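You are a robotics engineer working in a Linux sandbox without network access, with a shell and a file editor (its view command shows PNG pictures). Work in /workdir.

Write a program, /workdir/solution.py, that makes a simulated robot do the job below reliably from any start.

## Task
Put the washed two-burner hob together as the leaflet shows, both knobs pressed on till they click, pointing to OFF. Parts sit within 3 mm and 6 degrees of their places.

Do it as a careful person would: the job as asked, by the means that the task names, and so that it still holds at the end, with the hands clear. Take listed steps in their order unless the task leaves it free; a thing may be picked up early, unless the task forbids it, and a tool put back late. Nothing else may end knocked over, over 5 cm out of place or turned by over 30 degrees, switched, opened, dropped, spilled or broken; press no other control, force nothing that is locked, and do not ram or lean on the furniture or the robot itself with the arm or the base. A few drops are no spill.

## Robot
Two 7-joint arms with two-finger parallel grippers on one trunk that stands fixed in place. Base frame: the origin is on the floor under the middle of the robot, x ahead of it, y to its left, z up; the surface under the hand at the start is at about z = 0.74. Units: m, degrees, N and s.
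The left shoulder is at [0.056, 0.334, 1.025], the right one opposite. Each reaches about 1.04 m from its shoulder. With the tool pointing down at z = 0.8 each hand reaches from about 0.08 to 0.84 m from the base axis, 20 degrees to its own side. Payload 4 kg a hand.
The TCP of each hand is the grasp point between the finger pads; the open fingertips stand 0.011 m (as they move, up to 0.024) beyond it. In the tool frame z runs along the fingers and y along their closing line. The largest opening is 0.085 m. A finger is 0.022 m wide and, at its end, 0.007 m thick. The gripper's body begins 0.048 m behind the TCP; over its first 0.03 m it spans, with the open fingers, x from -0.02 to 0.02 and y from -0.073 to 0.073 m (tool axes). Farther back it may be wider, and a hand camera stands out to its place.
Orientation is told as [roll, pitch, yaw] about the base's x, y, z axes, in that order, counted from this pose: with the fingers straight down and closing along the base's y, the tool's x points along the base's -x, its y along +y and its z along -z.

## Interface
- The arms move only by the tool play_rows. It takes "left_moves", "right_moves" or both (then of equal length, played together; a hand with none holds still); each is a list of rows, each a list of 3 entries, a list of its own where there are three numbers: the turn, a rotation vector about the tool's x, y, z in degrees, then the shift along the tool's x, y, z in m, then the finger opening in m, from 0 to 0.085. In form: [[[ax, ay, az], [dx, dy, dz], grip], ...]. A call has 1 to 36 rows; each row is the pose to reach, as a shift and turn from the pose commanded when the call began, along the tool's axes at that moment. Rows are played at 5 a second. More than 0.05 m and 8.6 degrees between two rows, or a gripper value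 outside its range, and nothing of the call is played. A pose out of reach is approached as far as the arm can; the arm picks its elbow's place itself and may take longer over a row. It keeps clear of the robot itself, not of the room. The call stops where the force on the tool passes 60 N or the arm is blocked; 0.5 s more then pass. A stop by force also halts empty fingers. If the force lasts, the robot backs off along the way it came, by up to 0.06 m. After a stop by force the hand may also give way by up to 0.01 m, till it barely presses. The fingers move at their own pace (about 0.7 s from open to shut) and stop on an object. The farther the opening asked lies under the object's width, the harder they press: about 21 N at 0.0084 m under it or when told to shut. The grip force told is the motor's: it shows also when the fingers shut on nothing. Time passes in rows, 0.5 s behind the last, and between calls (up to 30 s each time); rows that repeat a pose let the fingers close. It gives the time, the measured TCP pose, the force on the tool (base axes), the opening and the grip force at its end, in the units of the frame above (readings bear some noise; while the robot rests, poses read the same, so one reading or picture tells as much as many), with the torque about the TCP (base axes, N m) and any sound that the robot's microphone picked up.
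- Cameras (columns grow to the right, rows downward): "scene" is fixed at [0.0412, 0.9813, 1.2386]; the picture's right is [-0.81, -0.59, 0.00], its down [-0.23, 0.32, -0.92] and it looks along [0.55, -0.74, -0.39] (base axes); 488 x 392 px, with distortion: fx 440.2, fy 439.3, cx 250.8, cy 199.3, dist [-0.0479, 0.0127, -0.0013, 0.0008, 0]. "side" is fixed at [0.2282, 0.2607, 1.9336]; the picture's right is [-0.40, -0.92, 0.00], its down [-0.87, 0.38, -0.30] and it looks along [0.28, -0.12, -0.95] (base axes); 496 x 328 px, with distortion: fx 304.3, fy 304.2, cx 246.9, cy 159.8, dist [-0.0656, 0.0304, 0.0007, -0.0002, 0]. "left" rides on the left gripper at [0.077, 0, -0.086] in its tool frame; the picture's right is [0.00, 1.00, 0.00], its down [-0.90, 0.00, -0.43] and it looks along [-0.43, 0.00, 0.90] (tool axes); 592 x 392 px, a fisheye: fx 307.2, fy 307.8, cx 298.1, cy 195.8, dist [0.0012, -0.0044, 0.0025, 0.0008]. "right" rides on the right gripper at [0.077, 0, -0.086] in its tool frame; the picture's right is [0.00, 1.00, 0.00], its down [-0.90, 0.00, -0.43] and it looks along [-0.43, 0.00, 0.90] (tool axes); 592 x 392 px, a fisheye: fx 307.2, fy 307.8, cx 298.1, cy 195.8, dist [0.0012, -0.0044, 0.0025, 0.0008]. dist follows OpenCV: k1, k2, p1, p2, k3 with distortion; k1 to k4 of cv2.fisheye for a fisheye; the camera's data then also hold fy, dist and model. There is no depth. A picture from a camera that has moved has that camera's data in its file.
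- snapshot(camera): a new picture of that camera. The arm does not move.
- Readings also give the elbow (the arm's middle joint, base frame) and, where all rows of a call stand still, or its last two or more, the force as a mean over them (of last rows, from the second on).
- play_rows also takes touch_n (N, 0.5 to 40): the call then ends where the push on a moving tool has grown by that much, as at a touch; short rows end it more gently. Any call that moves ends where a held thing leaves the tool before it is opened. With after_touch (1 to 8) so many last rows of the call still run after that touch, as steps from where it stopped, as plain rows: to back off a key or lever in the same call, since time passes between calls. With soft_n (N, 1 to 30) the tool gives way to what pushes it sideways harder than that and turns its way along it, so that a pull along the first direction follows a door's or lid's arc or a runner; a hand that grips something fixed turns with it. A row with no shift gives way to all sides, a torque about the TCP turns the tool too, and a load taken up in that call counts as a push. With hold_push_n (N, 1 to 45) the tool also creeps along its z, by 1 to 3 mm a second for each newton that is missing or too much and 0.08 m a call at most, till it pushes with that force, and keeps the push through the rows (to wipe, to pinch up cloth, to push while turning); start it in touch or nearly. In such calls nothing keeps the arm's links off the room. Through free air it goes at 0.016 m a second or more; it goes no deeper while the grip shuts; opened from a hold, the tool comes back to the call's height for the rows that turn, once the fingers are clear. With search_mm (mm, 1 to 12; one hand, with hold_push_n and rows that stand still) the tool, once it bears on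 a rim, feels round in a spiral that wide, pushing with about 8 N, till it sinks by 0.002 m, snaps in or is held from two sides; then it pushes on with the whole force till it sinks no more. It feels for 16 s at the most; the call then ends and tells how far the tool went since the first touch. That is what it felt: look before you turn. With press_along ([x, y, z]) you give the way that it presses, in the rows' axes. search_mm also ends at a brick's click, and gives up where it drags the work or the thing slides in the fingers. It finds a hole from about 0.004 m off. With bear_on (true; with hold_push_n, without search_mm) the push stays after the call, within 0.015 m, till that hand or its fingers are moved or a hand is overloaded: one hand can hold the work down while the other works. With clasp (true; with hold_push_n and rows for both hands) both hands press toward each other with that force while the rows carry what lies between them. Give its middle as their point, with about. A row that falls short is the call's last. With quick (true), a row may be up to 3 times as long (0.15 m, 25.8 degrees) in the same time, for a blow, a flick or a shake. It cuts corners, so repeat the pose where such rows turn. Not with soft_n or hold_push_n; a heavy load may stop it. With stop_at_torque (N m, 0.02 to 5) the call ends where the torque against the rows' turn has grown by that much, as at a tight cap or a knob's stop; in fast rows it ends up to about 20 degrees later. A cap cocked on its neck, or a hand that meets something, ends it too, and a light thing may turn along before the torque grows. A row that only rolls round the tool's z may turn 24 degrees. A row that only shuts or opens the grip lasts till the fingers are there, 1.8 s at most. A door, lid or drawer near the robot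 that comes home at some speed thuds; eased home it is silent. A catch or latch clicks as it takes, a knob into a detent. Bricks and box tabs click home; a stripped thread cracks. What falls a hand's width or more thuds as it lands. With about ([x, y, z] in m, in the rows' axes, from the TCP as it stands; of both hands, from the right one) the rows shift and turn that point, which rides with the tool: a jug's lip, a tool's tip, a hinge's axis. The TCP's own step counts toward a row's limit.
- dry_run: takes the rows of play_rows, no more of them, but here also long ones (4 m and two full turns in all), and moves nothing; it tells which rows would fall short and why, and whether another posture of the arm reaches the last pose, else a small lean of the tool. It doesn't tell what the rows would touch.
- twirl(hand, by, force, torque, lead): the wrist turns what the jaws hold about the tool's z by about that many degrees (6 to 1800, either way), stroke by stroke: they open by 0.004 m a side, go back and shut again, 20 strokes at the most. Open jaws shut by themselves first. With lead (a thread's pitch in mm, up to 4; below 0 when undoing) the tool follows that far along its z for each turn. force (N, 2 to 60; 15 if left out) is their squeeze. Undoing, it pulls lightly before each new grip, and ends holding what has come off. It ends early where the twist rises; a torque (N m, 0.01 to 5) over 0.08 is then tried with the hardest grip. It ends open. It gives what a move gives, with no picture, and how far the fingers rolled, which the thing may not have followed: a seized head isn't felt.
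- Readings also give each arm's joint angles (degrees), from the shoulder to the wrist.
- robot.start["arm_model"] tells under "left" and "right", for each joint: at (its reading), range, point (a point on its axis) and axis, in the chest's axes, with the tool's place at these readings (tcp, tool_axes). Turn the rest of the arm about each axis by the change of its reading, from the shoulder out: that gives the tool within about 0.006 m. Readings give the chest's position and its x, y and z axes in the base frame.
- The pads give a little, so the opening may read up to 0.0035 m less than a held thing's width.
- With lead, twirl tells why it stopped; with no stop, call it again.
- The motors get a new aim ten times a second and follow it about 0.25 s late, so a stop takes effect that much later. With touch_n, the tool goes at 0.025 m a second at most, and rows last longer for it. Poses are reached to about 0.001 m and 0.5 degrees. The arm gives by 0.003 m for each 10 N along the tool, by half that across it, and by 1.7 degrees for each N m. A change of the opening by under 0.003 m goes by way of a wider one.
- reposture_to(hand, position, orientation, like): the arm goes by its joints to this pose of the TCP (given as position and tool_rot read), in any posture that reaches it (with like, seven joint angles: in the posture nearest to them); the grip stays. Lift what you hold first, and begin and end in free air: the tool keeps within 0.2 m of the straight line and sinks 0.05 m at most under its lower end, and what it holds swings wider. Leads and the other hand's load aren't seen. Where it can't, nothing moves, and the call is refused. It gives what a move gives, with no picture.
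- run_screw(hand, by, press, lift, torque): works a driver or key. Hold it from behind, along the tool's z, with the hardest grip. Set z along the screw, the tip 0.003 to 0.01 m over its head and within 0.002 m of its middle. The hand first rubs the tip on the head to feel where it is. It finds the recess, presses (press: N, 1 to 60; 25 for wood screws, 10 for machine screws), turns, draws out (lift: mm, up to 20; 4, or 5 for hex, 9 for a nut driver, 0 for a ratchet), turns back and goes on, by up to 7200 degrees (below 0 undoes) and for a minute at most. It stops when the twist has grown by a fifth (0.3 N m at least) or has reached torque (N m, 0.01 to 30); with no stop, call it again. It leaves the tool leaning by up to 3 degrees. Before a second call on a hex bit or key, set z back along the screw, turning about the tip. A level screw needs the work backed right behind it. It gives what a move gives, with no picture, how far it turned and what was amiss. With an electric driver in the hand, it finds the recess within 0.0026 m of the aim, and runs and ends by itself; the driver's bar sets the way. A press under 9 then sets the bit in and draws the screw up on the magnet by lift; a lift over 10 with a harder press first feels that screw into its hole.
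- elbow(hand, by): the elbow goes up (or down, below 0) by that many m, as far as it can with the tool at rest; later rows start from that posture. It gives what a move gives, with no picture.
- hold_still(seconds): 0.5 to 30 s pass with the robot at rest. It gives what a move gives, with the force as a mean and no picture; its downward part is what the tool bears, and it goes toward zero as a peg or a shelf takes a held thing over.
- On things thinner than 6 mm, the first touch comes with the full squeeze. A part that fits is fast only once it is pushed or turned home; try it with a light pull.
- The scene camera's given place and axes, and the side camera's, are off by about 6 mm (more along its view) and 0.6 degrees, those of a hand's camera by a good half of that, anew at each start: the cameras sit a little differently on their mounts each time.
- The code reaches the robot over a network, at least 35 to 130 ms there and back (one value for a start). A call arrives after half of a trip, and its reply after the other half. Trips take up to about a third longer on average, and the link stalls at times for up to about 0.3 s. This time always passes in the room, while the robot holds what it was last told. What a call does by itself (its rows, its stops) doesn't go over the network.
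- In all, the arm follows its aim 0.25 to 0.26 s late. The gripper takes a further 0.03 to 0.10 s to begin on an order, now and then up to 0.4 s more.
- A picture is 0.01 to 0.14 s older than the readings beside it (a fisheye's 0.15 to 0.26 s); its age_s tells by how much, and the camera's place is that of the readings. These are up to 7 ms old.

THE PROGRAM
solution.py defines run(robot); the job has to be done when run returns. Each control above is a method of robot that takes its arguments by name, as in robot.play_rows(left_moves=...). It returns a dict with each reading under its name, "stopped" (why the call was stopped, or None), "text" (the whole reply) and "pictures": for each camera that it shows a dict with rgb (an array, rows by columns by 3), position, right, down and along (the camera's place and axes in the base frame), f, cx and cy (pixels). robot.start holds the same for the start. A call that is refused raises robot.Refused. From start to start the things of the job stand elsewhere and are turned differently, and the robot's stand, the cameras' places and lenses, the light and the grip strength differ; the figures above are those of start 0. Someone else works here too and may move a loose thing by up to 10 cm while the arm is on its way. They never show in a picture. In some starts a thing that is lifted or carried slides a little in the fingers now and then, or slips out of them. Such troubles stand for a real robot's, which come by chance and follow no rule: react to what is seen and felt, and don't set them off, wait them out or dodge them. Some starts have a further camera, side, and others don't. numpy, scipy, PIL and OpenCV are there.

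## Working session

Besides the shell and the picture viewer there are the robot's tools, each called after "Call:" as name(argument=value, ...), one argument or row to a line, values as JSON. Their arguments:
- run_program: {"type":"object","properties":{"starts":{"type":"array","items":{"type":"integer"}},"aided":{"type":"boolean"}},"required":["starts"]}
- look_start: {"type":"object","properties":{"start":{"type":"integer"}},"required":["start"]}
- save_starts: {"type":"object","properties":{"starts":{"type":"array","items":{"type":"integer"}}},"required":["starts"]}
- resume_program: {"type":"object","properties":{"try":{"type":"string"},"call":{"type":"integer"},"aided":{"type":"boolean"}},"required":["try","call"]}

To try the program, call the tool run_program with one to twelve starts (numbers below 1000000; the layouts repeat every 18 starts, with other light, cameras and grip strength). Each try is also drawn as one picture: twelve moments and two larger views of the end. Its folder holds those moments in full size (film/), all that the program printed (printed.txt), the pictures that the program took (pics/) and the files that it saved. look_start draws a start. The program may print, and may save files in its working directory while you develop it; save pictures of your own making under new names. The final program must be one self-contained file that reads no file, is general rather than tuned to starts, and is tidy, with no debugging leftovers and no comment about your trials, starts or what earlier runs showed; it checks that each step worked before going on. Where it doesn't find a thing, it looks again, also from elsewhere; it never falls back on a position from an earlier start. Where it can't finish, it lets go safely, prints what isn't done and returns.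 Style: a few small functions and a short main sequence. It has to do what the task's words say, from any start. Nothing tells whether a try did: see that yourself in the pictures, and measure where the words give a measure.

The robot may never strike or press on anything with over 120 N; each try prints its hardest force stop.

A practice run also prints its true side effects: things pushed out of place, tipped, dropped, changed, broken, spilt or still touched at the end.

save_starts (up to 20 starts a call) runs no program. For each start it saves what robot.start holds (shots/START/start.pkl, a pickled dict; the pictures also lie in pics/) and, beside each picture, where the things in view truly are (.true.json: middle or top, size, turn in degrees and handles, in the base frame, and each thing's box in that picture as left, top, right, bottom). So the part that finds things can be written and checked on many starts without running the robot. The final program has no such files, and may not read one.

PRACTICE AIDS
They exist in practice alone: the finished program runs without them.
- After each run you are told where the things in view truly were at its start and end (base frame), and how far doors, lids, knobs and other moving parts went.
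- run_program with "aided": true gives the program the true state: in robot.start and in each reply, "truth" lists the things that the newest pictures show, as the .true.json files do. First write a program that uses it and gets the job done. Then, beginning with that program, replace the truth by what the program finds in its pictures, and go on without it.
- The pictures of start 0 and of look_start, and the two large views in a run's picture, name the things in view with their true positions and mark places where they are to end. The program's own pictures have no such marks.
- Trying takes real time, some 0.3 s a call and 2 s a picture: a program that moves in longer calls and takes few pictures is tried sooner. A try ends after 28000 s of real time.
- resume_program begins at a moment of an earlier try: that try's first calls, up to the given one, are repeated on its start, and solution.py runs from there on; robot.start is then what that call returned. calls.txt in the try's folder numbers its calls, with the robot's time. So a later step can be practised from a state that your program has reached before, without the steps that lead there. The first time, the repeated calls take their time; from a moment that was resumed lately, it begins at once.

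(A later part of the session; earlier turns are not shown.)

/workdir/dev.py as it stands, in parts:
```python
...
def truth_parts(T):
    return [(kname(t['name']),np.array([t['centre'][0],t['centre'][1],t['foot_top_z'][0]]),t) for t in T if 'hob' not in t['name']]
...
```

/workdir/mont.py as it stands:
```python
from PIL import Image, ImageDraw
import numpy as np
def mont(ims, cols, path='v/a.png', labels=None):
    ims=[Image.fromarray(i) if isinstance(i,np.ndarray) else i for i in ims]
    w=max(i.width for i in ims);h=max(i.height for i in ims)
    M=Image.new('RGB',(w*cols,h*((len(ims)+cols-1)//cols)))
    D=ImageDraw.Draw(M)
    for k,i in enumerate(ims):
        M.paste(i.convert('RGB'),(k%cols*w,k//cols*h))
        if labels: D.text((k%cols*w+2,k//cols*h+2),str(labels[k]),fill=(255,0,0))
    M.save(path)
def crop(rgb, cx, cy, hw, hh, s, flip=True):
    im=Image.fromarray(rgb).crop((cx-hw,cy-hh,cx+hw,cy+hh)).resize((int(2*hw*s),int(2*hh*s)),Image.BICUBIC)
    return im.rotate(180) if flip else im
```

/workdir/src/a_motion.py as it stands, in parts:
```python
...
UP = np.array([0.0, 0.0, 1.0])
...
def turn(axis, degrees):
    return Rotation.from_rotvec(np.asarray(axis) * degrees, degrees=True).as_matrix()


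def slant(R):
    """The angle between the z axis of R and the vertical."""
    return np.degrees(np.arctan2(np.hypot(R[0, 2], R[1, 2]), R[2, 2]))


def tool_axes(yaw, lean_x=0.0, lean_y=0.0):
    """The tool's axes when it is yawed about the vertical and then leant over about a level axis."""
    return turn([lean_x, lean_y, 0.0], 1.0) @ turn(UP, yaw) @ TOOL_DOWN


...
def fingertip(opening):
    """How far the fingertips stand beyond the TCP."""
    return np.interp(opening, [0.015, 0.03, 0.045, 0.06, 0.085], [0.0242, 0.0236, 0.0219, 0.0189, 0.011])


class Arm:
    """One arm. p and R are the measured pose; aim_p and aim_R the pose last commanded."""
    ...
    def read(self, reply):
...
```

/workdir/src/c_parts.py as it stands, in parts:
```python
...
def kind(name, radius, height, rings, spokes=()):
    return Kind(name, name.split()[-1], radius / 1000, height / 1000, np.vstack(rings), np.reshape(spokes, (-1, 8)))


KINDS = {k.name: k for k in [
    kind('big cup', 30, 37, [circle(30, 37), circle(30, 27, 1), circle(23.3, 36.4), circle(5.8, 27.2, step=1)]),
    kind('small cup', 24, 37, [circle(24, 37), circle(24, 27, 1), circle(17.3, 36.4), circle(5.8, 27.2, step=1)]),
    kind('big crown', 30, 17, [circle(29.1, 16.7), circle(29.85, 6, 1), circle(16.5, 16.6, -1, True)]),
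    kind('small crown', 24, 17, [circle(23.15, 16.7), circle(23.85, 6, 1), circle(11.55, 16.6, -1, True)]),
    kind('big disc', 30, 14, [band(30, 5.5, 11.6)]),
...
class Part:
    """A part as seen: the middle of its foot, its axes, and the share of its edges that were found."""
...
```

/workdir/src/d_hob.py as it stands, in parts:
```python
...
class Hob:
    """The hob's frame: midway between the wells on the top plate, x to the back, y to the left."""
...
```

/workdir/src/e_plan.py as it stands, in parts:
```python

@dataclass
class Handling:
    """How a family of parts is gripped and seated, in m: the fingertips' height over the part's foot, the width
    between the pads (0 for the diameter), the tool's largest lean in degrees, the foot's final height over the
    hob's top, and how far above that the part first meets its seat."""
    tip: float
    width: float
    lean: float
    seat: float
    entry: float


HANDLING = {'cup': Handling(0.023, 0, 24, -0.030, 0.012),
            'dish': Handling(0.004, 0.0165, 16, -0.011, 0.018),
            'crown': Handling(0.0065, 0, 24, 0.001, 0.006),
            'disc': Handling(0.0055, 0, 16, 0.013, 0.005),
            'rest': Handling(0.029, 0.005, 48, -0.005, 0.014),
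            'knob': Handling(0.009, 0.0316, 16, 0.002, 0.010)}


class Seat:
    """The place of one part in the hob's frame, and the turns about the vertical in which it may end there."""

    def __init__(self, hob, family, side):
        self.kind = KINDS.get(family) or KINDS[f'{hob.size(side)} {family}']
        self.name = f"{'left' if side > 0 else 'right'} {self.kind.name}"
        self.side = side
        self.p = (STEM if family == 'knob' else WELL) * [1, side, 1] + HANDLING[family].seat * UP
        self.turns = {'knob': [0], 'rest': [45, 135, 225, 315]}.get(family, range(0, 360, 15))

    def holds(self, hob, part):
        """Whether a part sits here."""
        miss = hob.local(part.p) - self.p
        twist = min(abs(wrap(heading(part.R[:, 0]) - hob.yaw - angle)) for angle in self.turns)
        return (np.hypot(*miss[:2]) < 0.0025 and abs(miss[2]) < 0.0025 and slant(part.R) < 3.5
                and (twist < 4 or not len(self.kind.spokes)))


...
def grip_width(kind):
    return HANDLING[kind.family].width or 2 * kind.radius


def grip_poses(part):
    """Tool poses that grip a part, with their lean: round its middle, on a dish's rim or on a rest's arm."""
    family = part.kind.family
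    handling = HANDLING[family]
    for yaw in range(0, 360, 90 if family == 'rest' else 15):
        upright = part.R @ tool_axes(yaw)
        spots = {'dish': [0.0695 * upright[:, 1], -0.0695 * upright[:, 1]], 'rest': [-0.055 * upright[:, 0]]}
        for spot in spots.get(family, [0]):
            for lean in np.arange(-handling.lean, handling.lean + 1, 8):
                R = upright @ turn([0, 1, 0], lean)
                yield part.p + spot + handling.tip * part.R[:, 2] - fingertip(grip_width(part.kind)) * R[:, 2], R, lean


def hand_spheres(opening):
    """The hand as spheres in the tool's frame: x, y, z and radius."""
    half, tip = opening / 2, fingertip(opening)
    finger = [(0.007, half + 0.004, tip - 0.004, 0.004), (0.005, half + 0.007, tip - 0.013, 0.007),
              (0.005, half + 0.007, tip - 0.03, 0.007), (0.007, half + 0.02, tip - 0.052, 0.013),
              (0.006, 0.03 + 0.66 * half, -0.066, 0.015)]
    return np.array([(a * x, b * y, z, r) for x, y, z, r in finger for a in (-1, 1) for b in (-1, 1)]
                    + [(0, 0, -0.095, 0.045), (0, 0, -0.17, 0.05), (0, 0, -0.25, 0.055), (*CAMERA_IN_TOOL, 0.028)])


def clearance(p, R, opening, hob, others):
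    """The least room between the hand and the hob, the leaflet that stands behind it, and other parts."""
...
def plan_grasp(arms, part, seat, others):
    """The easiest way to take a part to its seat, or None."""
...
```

Call:
run_program(
  starts=[0,18],
  aided=true,
)

```text
start 0: the program ran to its end; ended at 650 s after 441 calls; force stops 0; side effects: none; picture: runs/018_start0/film.png
truly, at the start (base frame, m): big burner cup middle [0.479, 0.561, 0.758], turned 19.0 degrees; spill dish middle [0.673, 0.562, 0.746], turned 87.0 degrees; big flame crown middle [0.461, -0.004, 0.748], turned -94.0 degrees; big burner disc middle [0.459, 0.408, 0.747], turned -116.0 degrees; pot rest middle [0.893, 0.491, 0.763], turned 169.0 degrees; small burner cup middle [0.446, -0.109, 0.758], turned -61.0 degrees; spill dish middle [0.584, -0.239, 0.746], turned -91.0 degrees; small flame crown middle [0.476, 0.311, 0.748], turned 3.0 degrees; small burner disc middle [0.447, -0.22, 0.747], turned 79.0 degrees; pot rest middle [0.792, -0.311, 0.763], turned 46.0 degrees; control knob middle [0.424, 0.084, 0.751], turned -16.0 degrees; control knob middle [0.485, 0.121, 0.751], turned -79.0 degrees; two-burner hob middle [0.671, 0.122, 0.779], turned -90.0 degrees
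truly, at the end (base frame, m): big burner cup middle [0.479, 0.561, 0.758], turned 19.0 degrees; spill dish middle [0.673, 0.562, 0.746], turned 87.0 degrees; big flame crown middle [0.461, -0.004, 0.748], turned -94.0 degrees; big burner disc middle [0.459, 0.408, 0.747], turned -116.0 degrees; pot rest middle [0.893, 0.491, 0.763], turned 169.0 degrees; small burner cup middle [0.446, -0.109, 0.758], turned -61.0 degrees; spill dish middle [0.584, -0.239, 0.746], turned -91.0 degrees; small flame crown middle [0.476, 0.311, 0.748], turned 3.0 degrees; small burner disc middle [0.447, -0.22, 0.747], turned 79.0 degrees; pot rest middle [0.716, -0.326, 0.763], turned 45.0 degrees; control knob middle [0.424, 0.084, 0.751], turned -16.0 degrees; control knob middle [0.485, 0.121, 0.751], turned -79.0 degrees; tier board middle [0.744, -0.683, 0.546], turned -90.0 degrees
[58s #12] cal right [ 2.1  2.1  2.  -0.2  0.2 -0.4] [691.  121.9 806.2] -0.015 1 0.92
[89s #16] cal left [ 3.  -0.8  2.4 -0.3 -0.  -0.2] [692.8 121.5 804.4] 0.026 1 0.941
[89s #16] seen 12 [(0.88, 'rest'), (0.89, 'dish'), (0.89, 'rest')]
[174s #17] rest depth 8 lean 40 miss [-0.9  0.5 -0.2] w 46.0 F 20.6 0/46.0 0/46.0 0/46.0 1/46.0 1/46.0 fz -2.50 T [-0.11  0.04  0.03] F 20.8 1/46.0 1/46.0 1/46.0 1/46.0
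[218s #18] rest depth 8 lean 40 miss [ 1.2  0.5 -0.1] w 45.7 F 21.3 1/45.7 0/45.7 0/45.7 0/45.7 0/45.7 fz -3.10 T [-0.12  0.03  0.  ] F 20.7 0/45.7 0/45.7 1/45.7 1/45.7
[260s #19] rest depth 8 lean 16 miss [-0.6  0.1 -0. ] w 46.1 F 20.3 0/46.1 0/46.1 0/46.1 0/46.1 0/46.1 fz -2.50 T [-0.13  0.05  0.01] F 20.8 0/46.1 0/46.1 0/46.1 0/46.1
[302s #20] rest depth 6 lean 16 miss [-0.4  1.   0.3] w 45.7 F 20.4 0/45.7 0/45.7 0/45.7 0/45.7 0/45.7 fz -2.40 T [-0.13  0.    0.02] F 20.7 0/45.7 0/45.7 0/45.7 1/45.7
[344s #21] rest depth 6 lean 16 miss [ 0.2 -0.  -0.7] w 46.2 F 19.9 0/46.2 0/46.2 0/46.2 0/46.2 0/46.2 fz -1.90 T [-0.14  0.    0.  ] F 20.7 0/46.2 0/46.2 0/46.2 0/46.2
[386s #22] rest depth 8 lean 24 miss [ 0.   1.1 -0.5] w 46.4 F 20.7 0/46.4 0/46.4 0/46.4 0/46.4 0/46.4 fz -2.00 T [-0.12  0.01  0.03] F 20.3 0/46.4 0/46.4 0/46.4 0/46.4
[428s #23] rest depth 5 lean 24 miss [-0.1  0.7  0.2] w 46.1 F 20.5 0/46.1 0/46.1 0/46.1 0/46.1 0/46.1 fz -3.30 T [-0.16  0.05 -0.02] F 20.7 0/46.1 0/46.1 0/46.1 1/46.1
[473s #24] rest depth 6 lean 40 miss [-0.6 -0.4 -0.4] w 46.1 F 20.9 0/46.1 2/46.1 3/46.1 2/46.1 3/46.1 fz -2.80 T [-0.14  0.03  0.01] F 21.1 3/46.1 3/46.1 3/46.1 4/46.1
[520s #25] rest depth 6 lean 40 miss [-0.4 -0.6  0.4] w 46.0 F 20.6 0/46.0 0/46.0 0/46.0 0/46.0 0/46.0 fz -1.90 T [-0.13  0.03  0.  ] F 20.7 0/46.0 0/46.0 0/46.0 0/46.0
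[561s #26] rest depth 4 lean 32 miss [ 0.9 -0.5 -0.9] w 46.0 F 20.9 0/46.0 0/46.0 0/46.0 0/46.0 0/46.0 fz -1.60 T [-0.14  0.03 -0.06] F 20.4 0/46.0 0/46.0 1/46.0 1/46.0
[604s #27] rest depth 6 lean 8 miss [-0.1 -0.4 -0.3] w 45.7 F 20.6 0/45.7 0/45.7 0/45.7 0/45.7 0/45.7 fz -2.20 T [-0.11  0.01  0.02] F 20.3 0/45.7 0/45.7 0/45.7 1/45.7
[650s #28] rest depth 6 lean 48 miss [-0.4  0.6  0.4] w 46.1 F 20.3 0/46.1 0/46.1 0/46.1 0/46.1 0/46.1 fz -2.20 T [-0.15 -0.03  0.03] F 20.5 0/46.1 0/46.1 0/46.1 0/46.1

start 18: the program ran to its end; ended at 660 s after 441 calls; force stops 0; side effects: none; picture: runs/018_start18/film.png
truly, at the start (base frame, m): big burner cup middle [0.478, 0.562, 0.758], turned 19.0 degrees; spill dish middle [0.672, 0.563, 0.746], turned 87.0 degrees; big flame crown middle [0.461, -0.004, 0.748], turned -94.0 degrees; big burner disc middle [0.459, 0.408, 0.747], turned -116.0 degrees; pot rest middle [0.893, 0.491, 0.763], turned 169.0 degrees; small burner cup middle [0.446, -0.108, 0.758], turned -61.0 degrees; spill dish middle [0.584, -0.239, 0.746], turned -91.0 degrees; small flame crown middle [0.475, 0.312, 0.748], turned 3.0 degrees; small burner disc middle [0.447, -0.22, 0.747], turned 79.0 degrees; pot rest middle [0.792, -0.311, 0.763], turned 46.0 degrees; control knob middle [0.424, 0.084, 0.751], turned -16.0 degrees; control knob middle [0.485, 0.121, 0.751], turned -79.0 degrees; two-burner hob middle [0.671, 0.123, 0.779], turned -90.0 degrees
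truly, at the end (base frame, m): big burner cup middle [0.478, 0.562, 0.758], turned 19.0 degrees; spill dish middle [0.672, 0.563, 0.746], turned 87.0 degrees; big flame crown middle [0.461, -0.004, 0.748], turned -94.0 degrees; big burner disc middle [0.459, 0.408, 0.747], turned -116.0 degrees; pot rest middle [0.893, 0.491, 0.763], turned 169.0 degrees; small burner cup middle [0.446, -0.108, 0.758], turned -61.0 degrees; spill dish middle [0.584, -0.239, 0.746], turned -91.0 degrees; small flame crown middle [0.475, 0.312, 0.748], turned 3.0 degrees; small burner disc middle [0.447, -0.22, 0.747], turned 79.0 degrees; pot rest middle [0.716, -0.326, 0.763], turned 44.0 degrees; control knob middle [0.424, 0.084, 0.751], turned -16.0 degrees; control knob middle [0.485, 0.121, 0.751], turned -79.0 degrees; tier board middle [0.744, -0.683, 0.546], turned -90.0 degrees
 [-2.5  0.3  5.3  0.1 -0.1  0.1] [691.7 123.3 805.7] 0.03 1 0.929
[90s #16] cal left [ 2.3  3.8  4.2 -0.  -0.1 -0. ] [690.1 123.8 805.2] 0.01 1 0.882
[90s #16] seen 12 [(0.85, 'dish'), (0.85, 'rest'), (0.87, 'big cup')]
[174s #17] rest depth 8 lean 40 miss [ 0.2 -0.2 -0.4] w 46.1 F 20.8 0/46.1 0/46.1 0/46.1 0/46.1 0/46.1 fz -2.70 T [-0.13  0.04  0.  ] F 20.5 0/46.1 0/46.1 0/46.1 0/46.1
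[219s #18] rest depth 8 lean 40 miss [-0.   0.8  0.5] w 45.8 F 20.7 0/45.8 0/45.8 0/45.8 0/45.8 0/45.8 fz -2.40 T [-0.11  0.02  0.  ] F 21.3 0/45.8 0/45.8 0/45.8 0/45.8
[261s #19] rest depth 8 lean 16 miss [-0.8 -1.   0.5] w 45.8 F 20.7 0/45.8 0/45.8 0/45.8 0/45.8 0/45.8 fz -1.80 T [-0.11  0.01 -0.02] F 20.8 0/45.8 0/45.8 0/45.8 0/45.8
[304s #20] rest depth 6 lean 16 miss [-0.5  1.1 -0.6] w 46.0 F 20.7 0/46.0 0/46.0 0/46.0 0/46.0 0/46.0 fz -2.60 T [-0.12  0.02  0.02] F 20.6 0/46.0 3/46.0 3/46.0 4/46.0
[339s #21] resync right [-8.4  1.8  0.9] [ 0.003 -0.1   -0.073]
[345s #21] resync right [ 7.9 -1.8  0.2] [0.096 0.002 0.028]
[347s #21] rest depth 6 lean 16 miss [-0.2  0.4 -1.1] w 46.2 F 20.7 0/46.2 0/46.2 0/46.2 0/46.2 0/46.2 fz -2.40 T [-0.15  0.01 -0.01] F 21.1 0/46.2 0/46.2 0/46.2 0/46.2
[390s #22] rest depth 8 lean 24 miss [-0.1  0.3 -0.4] w 46.4 F 21.1 0/46.4 0/46.4 0/46.4 0/46.4 0/46.4 fz -2.90 T [-0.08  0.02  0.01] F 21.2 0/46.4 0/46.4 0/46.4 1/46.4
[427s #23] resync right [-4.9  8.8 -2.7] [-0.087 -0.001  0.186]
[430s #23] resync right [ 4.3 -7.7  3.3] [-0.002  0.1   -0.   ]
[432s #23] rest depth 5 lean 24 miss [-0.  -0.3  0. ] w 45.9 F 20.6 0/45.9 0/45.9 0/45.9 0/45.9 0/45.9 fz -2.40 T [-0.09  0.   -0.01] F 20.6 0/45.9 0/45.9 0/45.9 0/45.9
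[479s #24] rest depth 6 lean 40 miss [ 0.2 -0.6 -0.8] w 46.2 F 20.5 0/46.2 0/46.2 0/46.2 0/46.2 0/46.2 fz -2.20 T [-0.14  0.03 -0.01] F 20.9 0/46.2 0/46.2 0/46.2 1/46.2
[524s #25] rest depth 6 lean 40 miss [ 0.2  1.1 -0.8] w 45.9 F 21.3 0/45.9 0/45.9 0/45.9 0/45.9 0/45.9 fz -2.10 T [-0.12  0.04  0.01] F 20.9 0/45.9 0/45.9 0/45.9 2/45.9
[568s #26] rest depth 4 lean 32 miss [-0.6 -0.1  1. ] w 45.9 F 20.3 0/45.9 0/45.9 0/45.9 0/45.9 0/45.9 fz -2.50 T [-0.13  0.02  0.02] F 20.4 0/45.9 2/45.9 2/45.9 3/45.9
[613s #27] rest depth 6 lean 8 miss [-1.   0.6  0.6] w 46.1 F 20.8 0/46.1 0/46.1 0/46.1 0/46.1 0/46.1 fz -2.70 T [-0.12  0.01  0.03] F 20.7 0/46.1 0/46.1 0/46.1 0/46.1
[660s #28] rest depth 6 lean 48 miss [-0.2 -0.4 -0.4] w 46.0 F 20.3 0/46.0 0/46.0 0/46.0 0/46.0 0/46.0 fz -1.80 T [-0.12  0.05 -0.02] F 20.7 0/46.0 0/46.0 0/46.0 0/46.0
```

```bash
cd /workdir && cat t10.py; python - <<'EOF'
p='src/e_plan.py'; s=open(p).read()
a=s.index("@dataclass\nclass Handling"); b=s.index("class Seat:")
s=s[:a]+'''@dataclass
class Handling:
    """How a family of parts is gripped and seated. Lengths in m."""
    offset: float   # of the grip point from the part's axis, along the closing line
    height: float   # of the grip point over the part's foot
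    depth: float    # of the fingertips beyond the grip point
    width: float    # between the pads, or 0 for the part's diameter
    lean: int       # the most that the tool may lean about its closing line, in degrees
    seat: float     # the height of the seated part's foot over the hob's top
    entry: float    # how far above that the part first meets its seat
    release: float  # how far above that it is let go, for want of room for the fingers; or 0


HANDLING = {'cup': Handling(0, 0.030, 0.007, 0, 24, -0.030, 0.012, 0),
            'dish': Handling(0.0695, 0.0085, 0.003, 0.0155, 0, -0.010, 0.018, 0.006),
            'crown': Handling(0, 0.0115, 0.005, 0, 24, 0.001, 0.006, 0),
            'disc': Handling(0, 0.0085, 0.003, 0, 16, 0.013, 0.005, 0),
            'rest': Handling(0.0565, 0.042, 0.005, 0.046, 48, -0.005, 0.014, 0.002),
            'knob': Handling(0, 0.015, 0.006, 0.0325, 16, 0.002, 0.010, 0)}


'''+s[b:]
a=s.index("def grip_poses("); b=s.index("def hand_spheres")
s=s[:a]+'''def grip_poses(part):
    """Tool poses that grip a part, with their lean: round its middle, on a dish's rim, or by the ends of a rest's bar."""
    handling = HANDLING[part.kind.family]
    for yaw in range(0, 360, 90 if part.kind.family == 'rest' else 15):
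        upright = part.R @ tool_axes(yaw)
        for offset in {handling.offset, -handling.offset}:
            point = part.p + offset * upright[:, 1] + handling.height * part.R[:, 2]
            for lean in range(-min(handling.lean, 16), handling.lean + 1, 8):
                R = upright @ turn([0, 1, 0], lean)
                yield point + (handling.depth - fingertip(grip_width(part.kind))) * R[:, 2], R, lean


'''+s[b:]
open(p,'w').write(s)
EOF
```

```text
exec(open('dev.py').read())
import json,time
class Rb: pass
for st in range(18):
    S=pickle.load(open(f'shots/{st}/start.pkl','rb')); rb=Rb(); rb.start=S
    T={}
    for f in glob.glob(f'shots/{st}/pics/*.true.json'):
        j=json.load(open(f)); j=j if isinstance(j,list) else j.get('things',j)
        for t in j: T[t['name'],tuple(t['centre'])]=t
    T=list(T.values())
    hc=[t for t in T if 'hob' in t['name']][0]['centre']
    arms=[Arm(rb,'left'),Arm(rb,'right')]
    for a in arms: a.hob=Hob([hc[0]+0.02,hc[1],0.806],0)
    parts=[Part(KINDS[n],q,turn(UP,t['yaw']+(90 if n=='knob' else 45)),1) for n,q,t in truth_parts(T)]
    out=[]; t0=time.time(); n0=len(parts)
    for fam in HANDLING:
      for side in (1,-1):
        c=[p for p in parts if p.kind.name in (fam,arms[0].hob.size(side)+' '+fam)]
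        if not c: continue
        part=max(c,key=lambda p:side*p.p[1]); parts.remove(part)
        seat=(STEM if fam=='knob' else WELL)*[1,side,1]+HANDLING[fam].seat*UP
        turns={'knob':[0],'rest':[45,135,225,315]}.get(fam,range(0,360,15))
        g=plan_grasp(arms,part,seat,turns,parts)
        if g is None: out.append(f'{fam}:NONE'); continue
        cl=clearance(g.p,g.R,g.opening,g.arm.hob,parts)
        out.append(f"{fam[:2]}{'' if g.arm.side==side else '!'} l{slant(-g.R):.0f} c{cl*1000:.0f} {g.cost:.1f}")
    print(st,n0,' | '.join(out),round(time.time()-t0))
```

```bash
cd /workdir && cat > t10.py <<'EOF'
exec(open('dev.py').read())
import json,time
class Rb: pass
def layout(st):
    S=pickle.load(open(f'shots/{st}/start.pkl','rb')); rb=Rb(); rb.start=S
    T={}
    for f in glob.glob(f'shots/{st}/pics/*.true.json'):
        j=json.load(open(f)); j=j if isinstance(j,list) else j.get('things',j)
        for t in j: T[t['name'],tuple(t['centre'])]=t
    T=list(T.values())
    hc=[t for t in T if 'hob' in t['name']][0]['centre']
    arms=[Arm(rb,'left'),Arm(rb,'right')]
    for a in arms: a.hob=Hob([hc[0]+0.02,hc[1],0.806],0)
    return arms,[Part(KINDS[n],q,turn(UP,t['yaw']+(90 if n=='knob' else 45)),1) for n,q,t in truth_parts(T)]
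if __name__=='__main__':
  for st in range(18):
    arms,parts=layout(st)
    out=[]; t0=time.time(); n0=len(parts)
    for fam in HANDLING:
      for side in (1,-1):
        seat=Seat(arms[0].hob,fam,side)
        c=[p for p in parts if p.kind is seat.kind]
        if not c: continue
        part=max(c,key=lambda p:side*p.p[1]); parts.remove(part)
        g=plan_grasp(arms,part,seat,parts)
        if fam not in ('dish','rest'): continue
        far=Part(part.kind,part.p+[0.1,0,0],part.R,1); g2=plan_grasp(arms,far,seat,[])
        if g is None: out.append(f'{fam}:NONE {part.p[:2]}'); continue
        cl=clearance(g.p,g.R,g.opening,g.arm.hob,parts)
        out.append(f"{fam[:2]}{'' if g.arm.side==side else '!'} {part.p[:2].round(2)} l{slant(-g.R):.0f} c{cl*1000:.0f} {g.cost:.1f} far:{'-' if g2 is None else round(slant(-g2.R))}")
    print(st,n0,arms[0].hob.p[:2].round(2),' | '.join(out))
EOF
python t10.py
```

```text
0 12 [0.69 0.12] di [0.67 0.56] l0 c161 0.2 far:0 | di [ 0.58 -0.24] l0 c73 0.7 far:0 | re [0.89 0.49] l32 c74 4.7 far:- | re [ 0.79 -0.31] l16 c175 2.0 far:32
1 12 [ 0.69 -0.03] di [0.62 0.35] l0 c69 0.5 far:0 | di [ 0.6  -0.42] l0 c93 0.4 far:0 | re [0.84 0.4 ] l16 c148 2.5 far:40 | re [ 0.84 -0.49] l24 c110 2.9 far:48
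2 12 [0.64 0.07] di [0.56 0.51] l0 c63 0.3 far:0 | di [ 0.54 -0.33] l0 c92 0.6 far:0 | re [0.78 0.46] l8 c92 0.9 far:32 | re [ 0.74 -0.35] l0 c98 0.7 far:24
3 12 [0.69 0.12] di [0.66 0.51] l0 c99 0.2 far:0 | di [ 0.59 -0.31] l0 c121 0.7 far:0 | re [0.92 0.52] l40 c40 7.6 far:- | re [ 0.8  -0.28] l16 c121 1.8 far:32
4 12 [ 0.59 -0.03] di [0.51 0.36] l0 c17 0.5 far:0 | di [ 0.5  -0.41] l0 c46 0.4 far:0 | re [0.73 0.41] l0 c103 0.6 far:24 | re [ 0.77 -0.44] l8 c120 0.7 far:24
5 12 [0.64 0.12] di [0.57 0.59] l0 c111 0.2 far:0 | di [ 0.52 -0.23] l0 c74 0.7 far:0 | re [0.82 0.5 ] l24 c95 2.9 far:40 | re [ 0.78 -0.28] l8 c74 1.3 far:32
6 12 [0.59 0.07] di [0.44 0.49] l0 c152 0.3 far:0 | di [ 0.52 -0.38] l0 c83 0.6 far:0 | re [0.66 0.53] l0 c101 0.4 far:8 | re [ 0.73 -0.37] l0 c174 0.8 far:16
7 12 [0.69 0.07] di [0.6  0.46] l0 c84 0.3 far:0 | di [ 0.62 -0.3 ] l0 c91 0.6 far:0 | re [0.92 0.45] l32 c86 6.2 far:- | re [ 0.88 -0.29] l24 c27 4.0 far:48
8 12 [0.69 0.02] di [0.65 0.42] l0 c111 0.4 far:0 | di [ 0.61 -0.36] l0 c76 0.5 far:0 | re [0.89 0.43] l32 c63 4.8 far:- | re [ 0.82 -0.37] l16 c46 1.7 far:40
9 12 [ 0.64 -0.03] di [0.54 0.4 ] l0 c125 0.5 far:0 | di [ 0.55 -0.38] l0 c83 0.4 far:0 | re [0.81 0.41] l16 c164 2.1 far:32 | re [ 0.74 -0.49] l0 c115 0.7 far:24
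10 12 [0.69 0.02] di [0.61 0.41] l0 c77 0.4 far:0 | di [ 0.59 -0.34] l0 c90 0.5 far:0 | re [0.82 0.45] l16 c72 1.7 far:32 | re [ 0.8 -0.4] l16 c163 1.9 far:32
11 12 [0.54 0.02] di [0.44 0.39] l0 c78 0.4 far:0 | di [ 0.53 -0.36] l0 c103 0.5 far:0 | re [0.69 0.46] l0 c141 0.5 far:16 | re [ 0.73 -0.37] l0 c71 0.6 far:24
12 12 [0.64 0.02] di [0.52 0.49] l0 c70 0.4 far:0 | di [ 0.55 -0.36] l0 c82 0.5 far:0 | re [0.74 0.4 ] l0 c58 0.7 far:24 | re [ 0.8  -0.36] l16 c20 1.8 far:32
13 12 [0.64 0.17] di [0.5  0.66] l0 c64 0.1 far:0 | di [ 0.64 -0.2 ] l0 c94 0.8 far:0 | re [0.72 0.56] l8 c90 0.4 far:24 | re [ 0.85 -0.24] l24 c39 3.3 far:40
14 12 [0.64 0.02] di [0.64 0.41] l0 c35 0.4 far:0 | di [ 0.55 -0.42] l0 c89 0.5 far:0 | re [0.9  0.41] l32 c82 4.8 far:48 | re [ 0.79 -0.44] l16 c192 1.9 far:32
15 12 [ 0.69 -0.03] di [0.6  0.36] l0 c81 0.5 far:0 | di [ 0.67 -0.52] l0 c188 0.4 far:0 | re [0.82 0.36] l16 c95 1.6 far:40 | re [ 0.93 -0.41] l40 c67 7.4 far:-
16 12 [0.59 0.07] di [0.53 0.47] l0 c97 0.3 far:0 | di [ 0.52 -0.38] l0 c110 0.6 far:0 | re [0.78 0.49] l16 c127 1.4 far:32 | re [ 0.81 -0.32] l16 c99 1.7 far:32
17 12 [0.64 0.07] di [0.59 0.45] l0 c16 0.3 far:0 | di [ 0.52 -0.4 ] l0 c128 0.6 far:0 | re [0.81 0.48] l16 c44 1.9 far:32 | re [ 0.81 -0.31] l16 c97 1.7 far:32
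```

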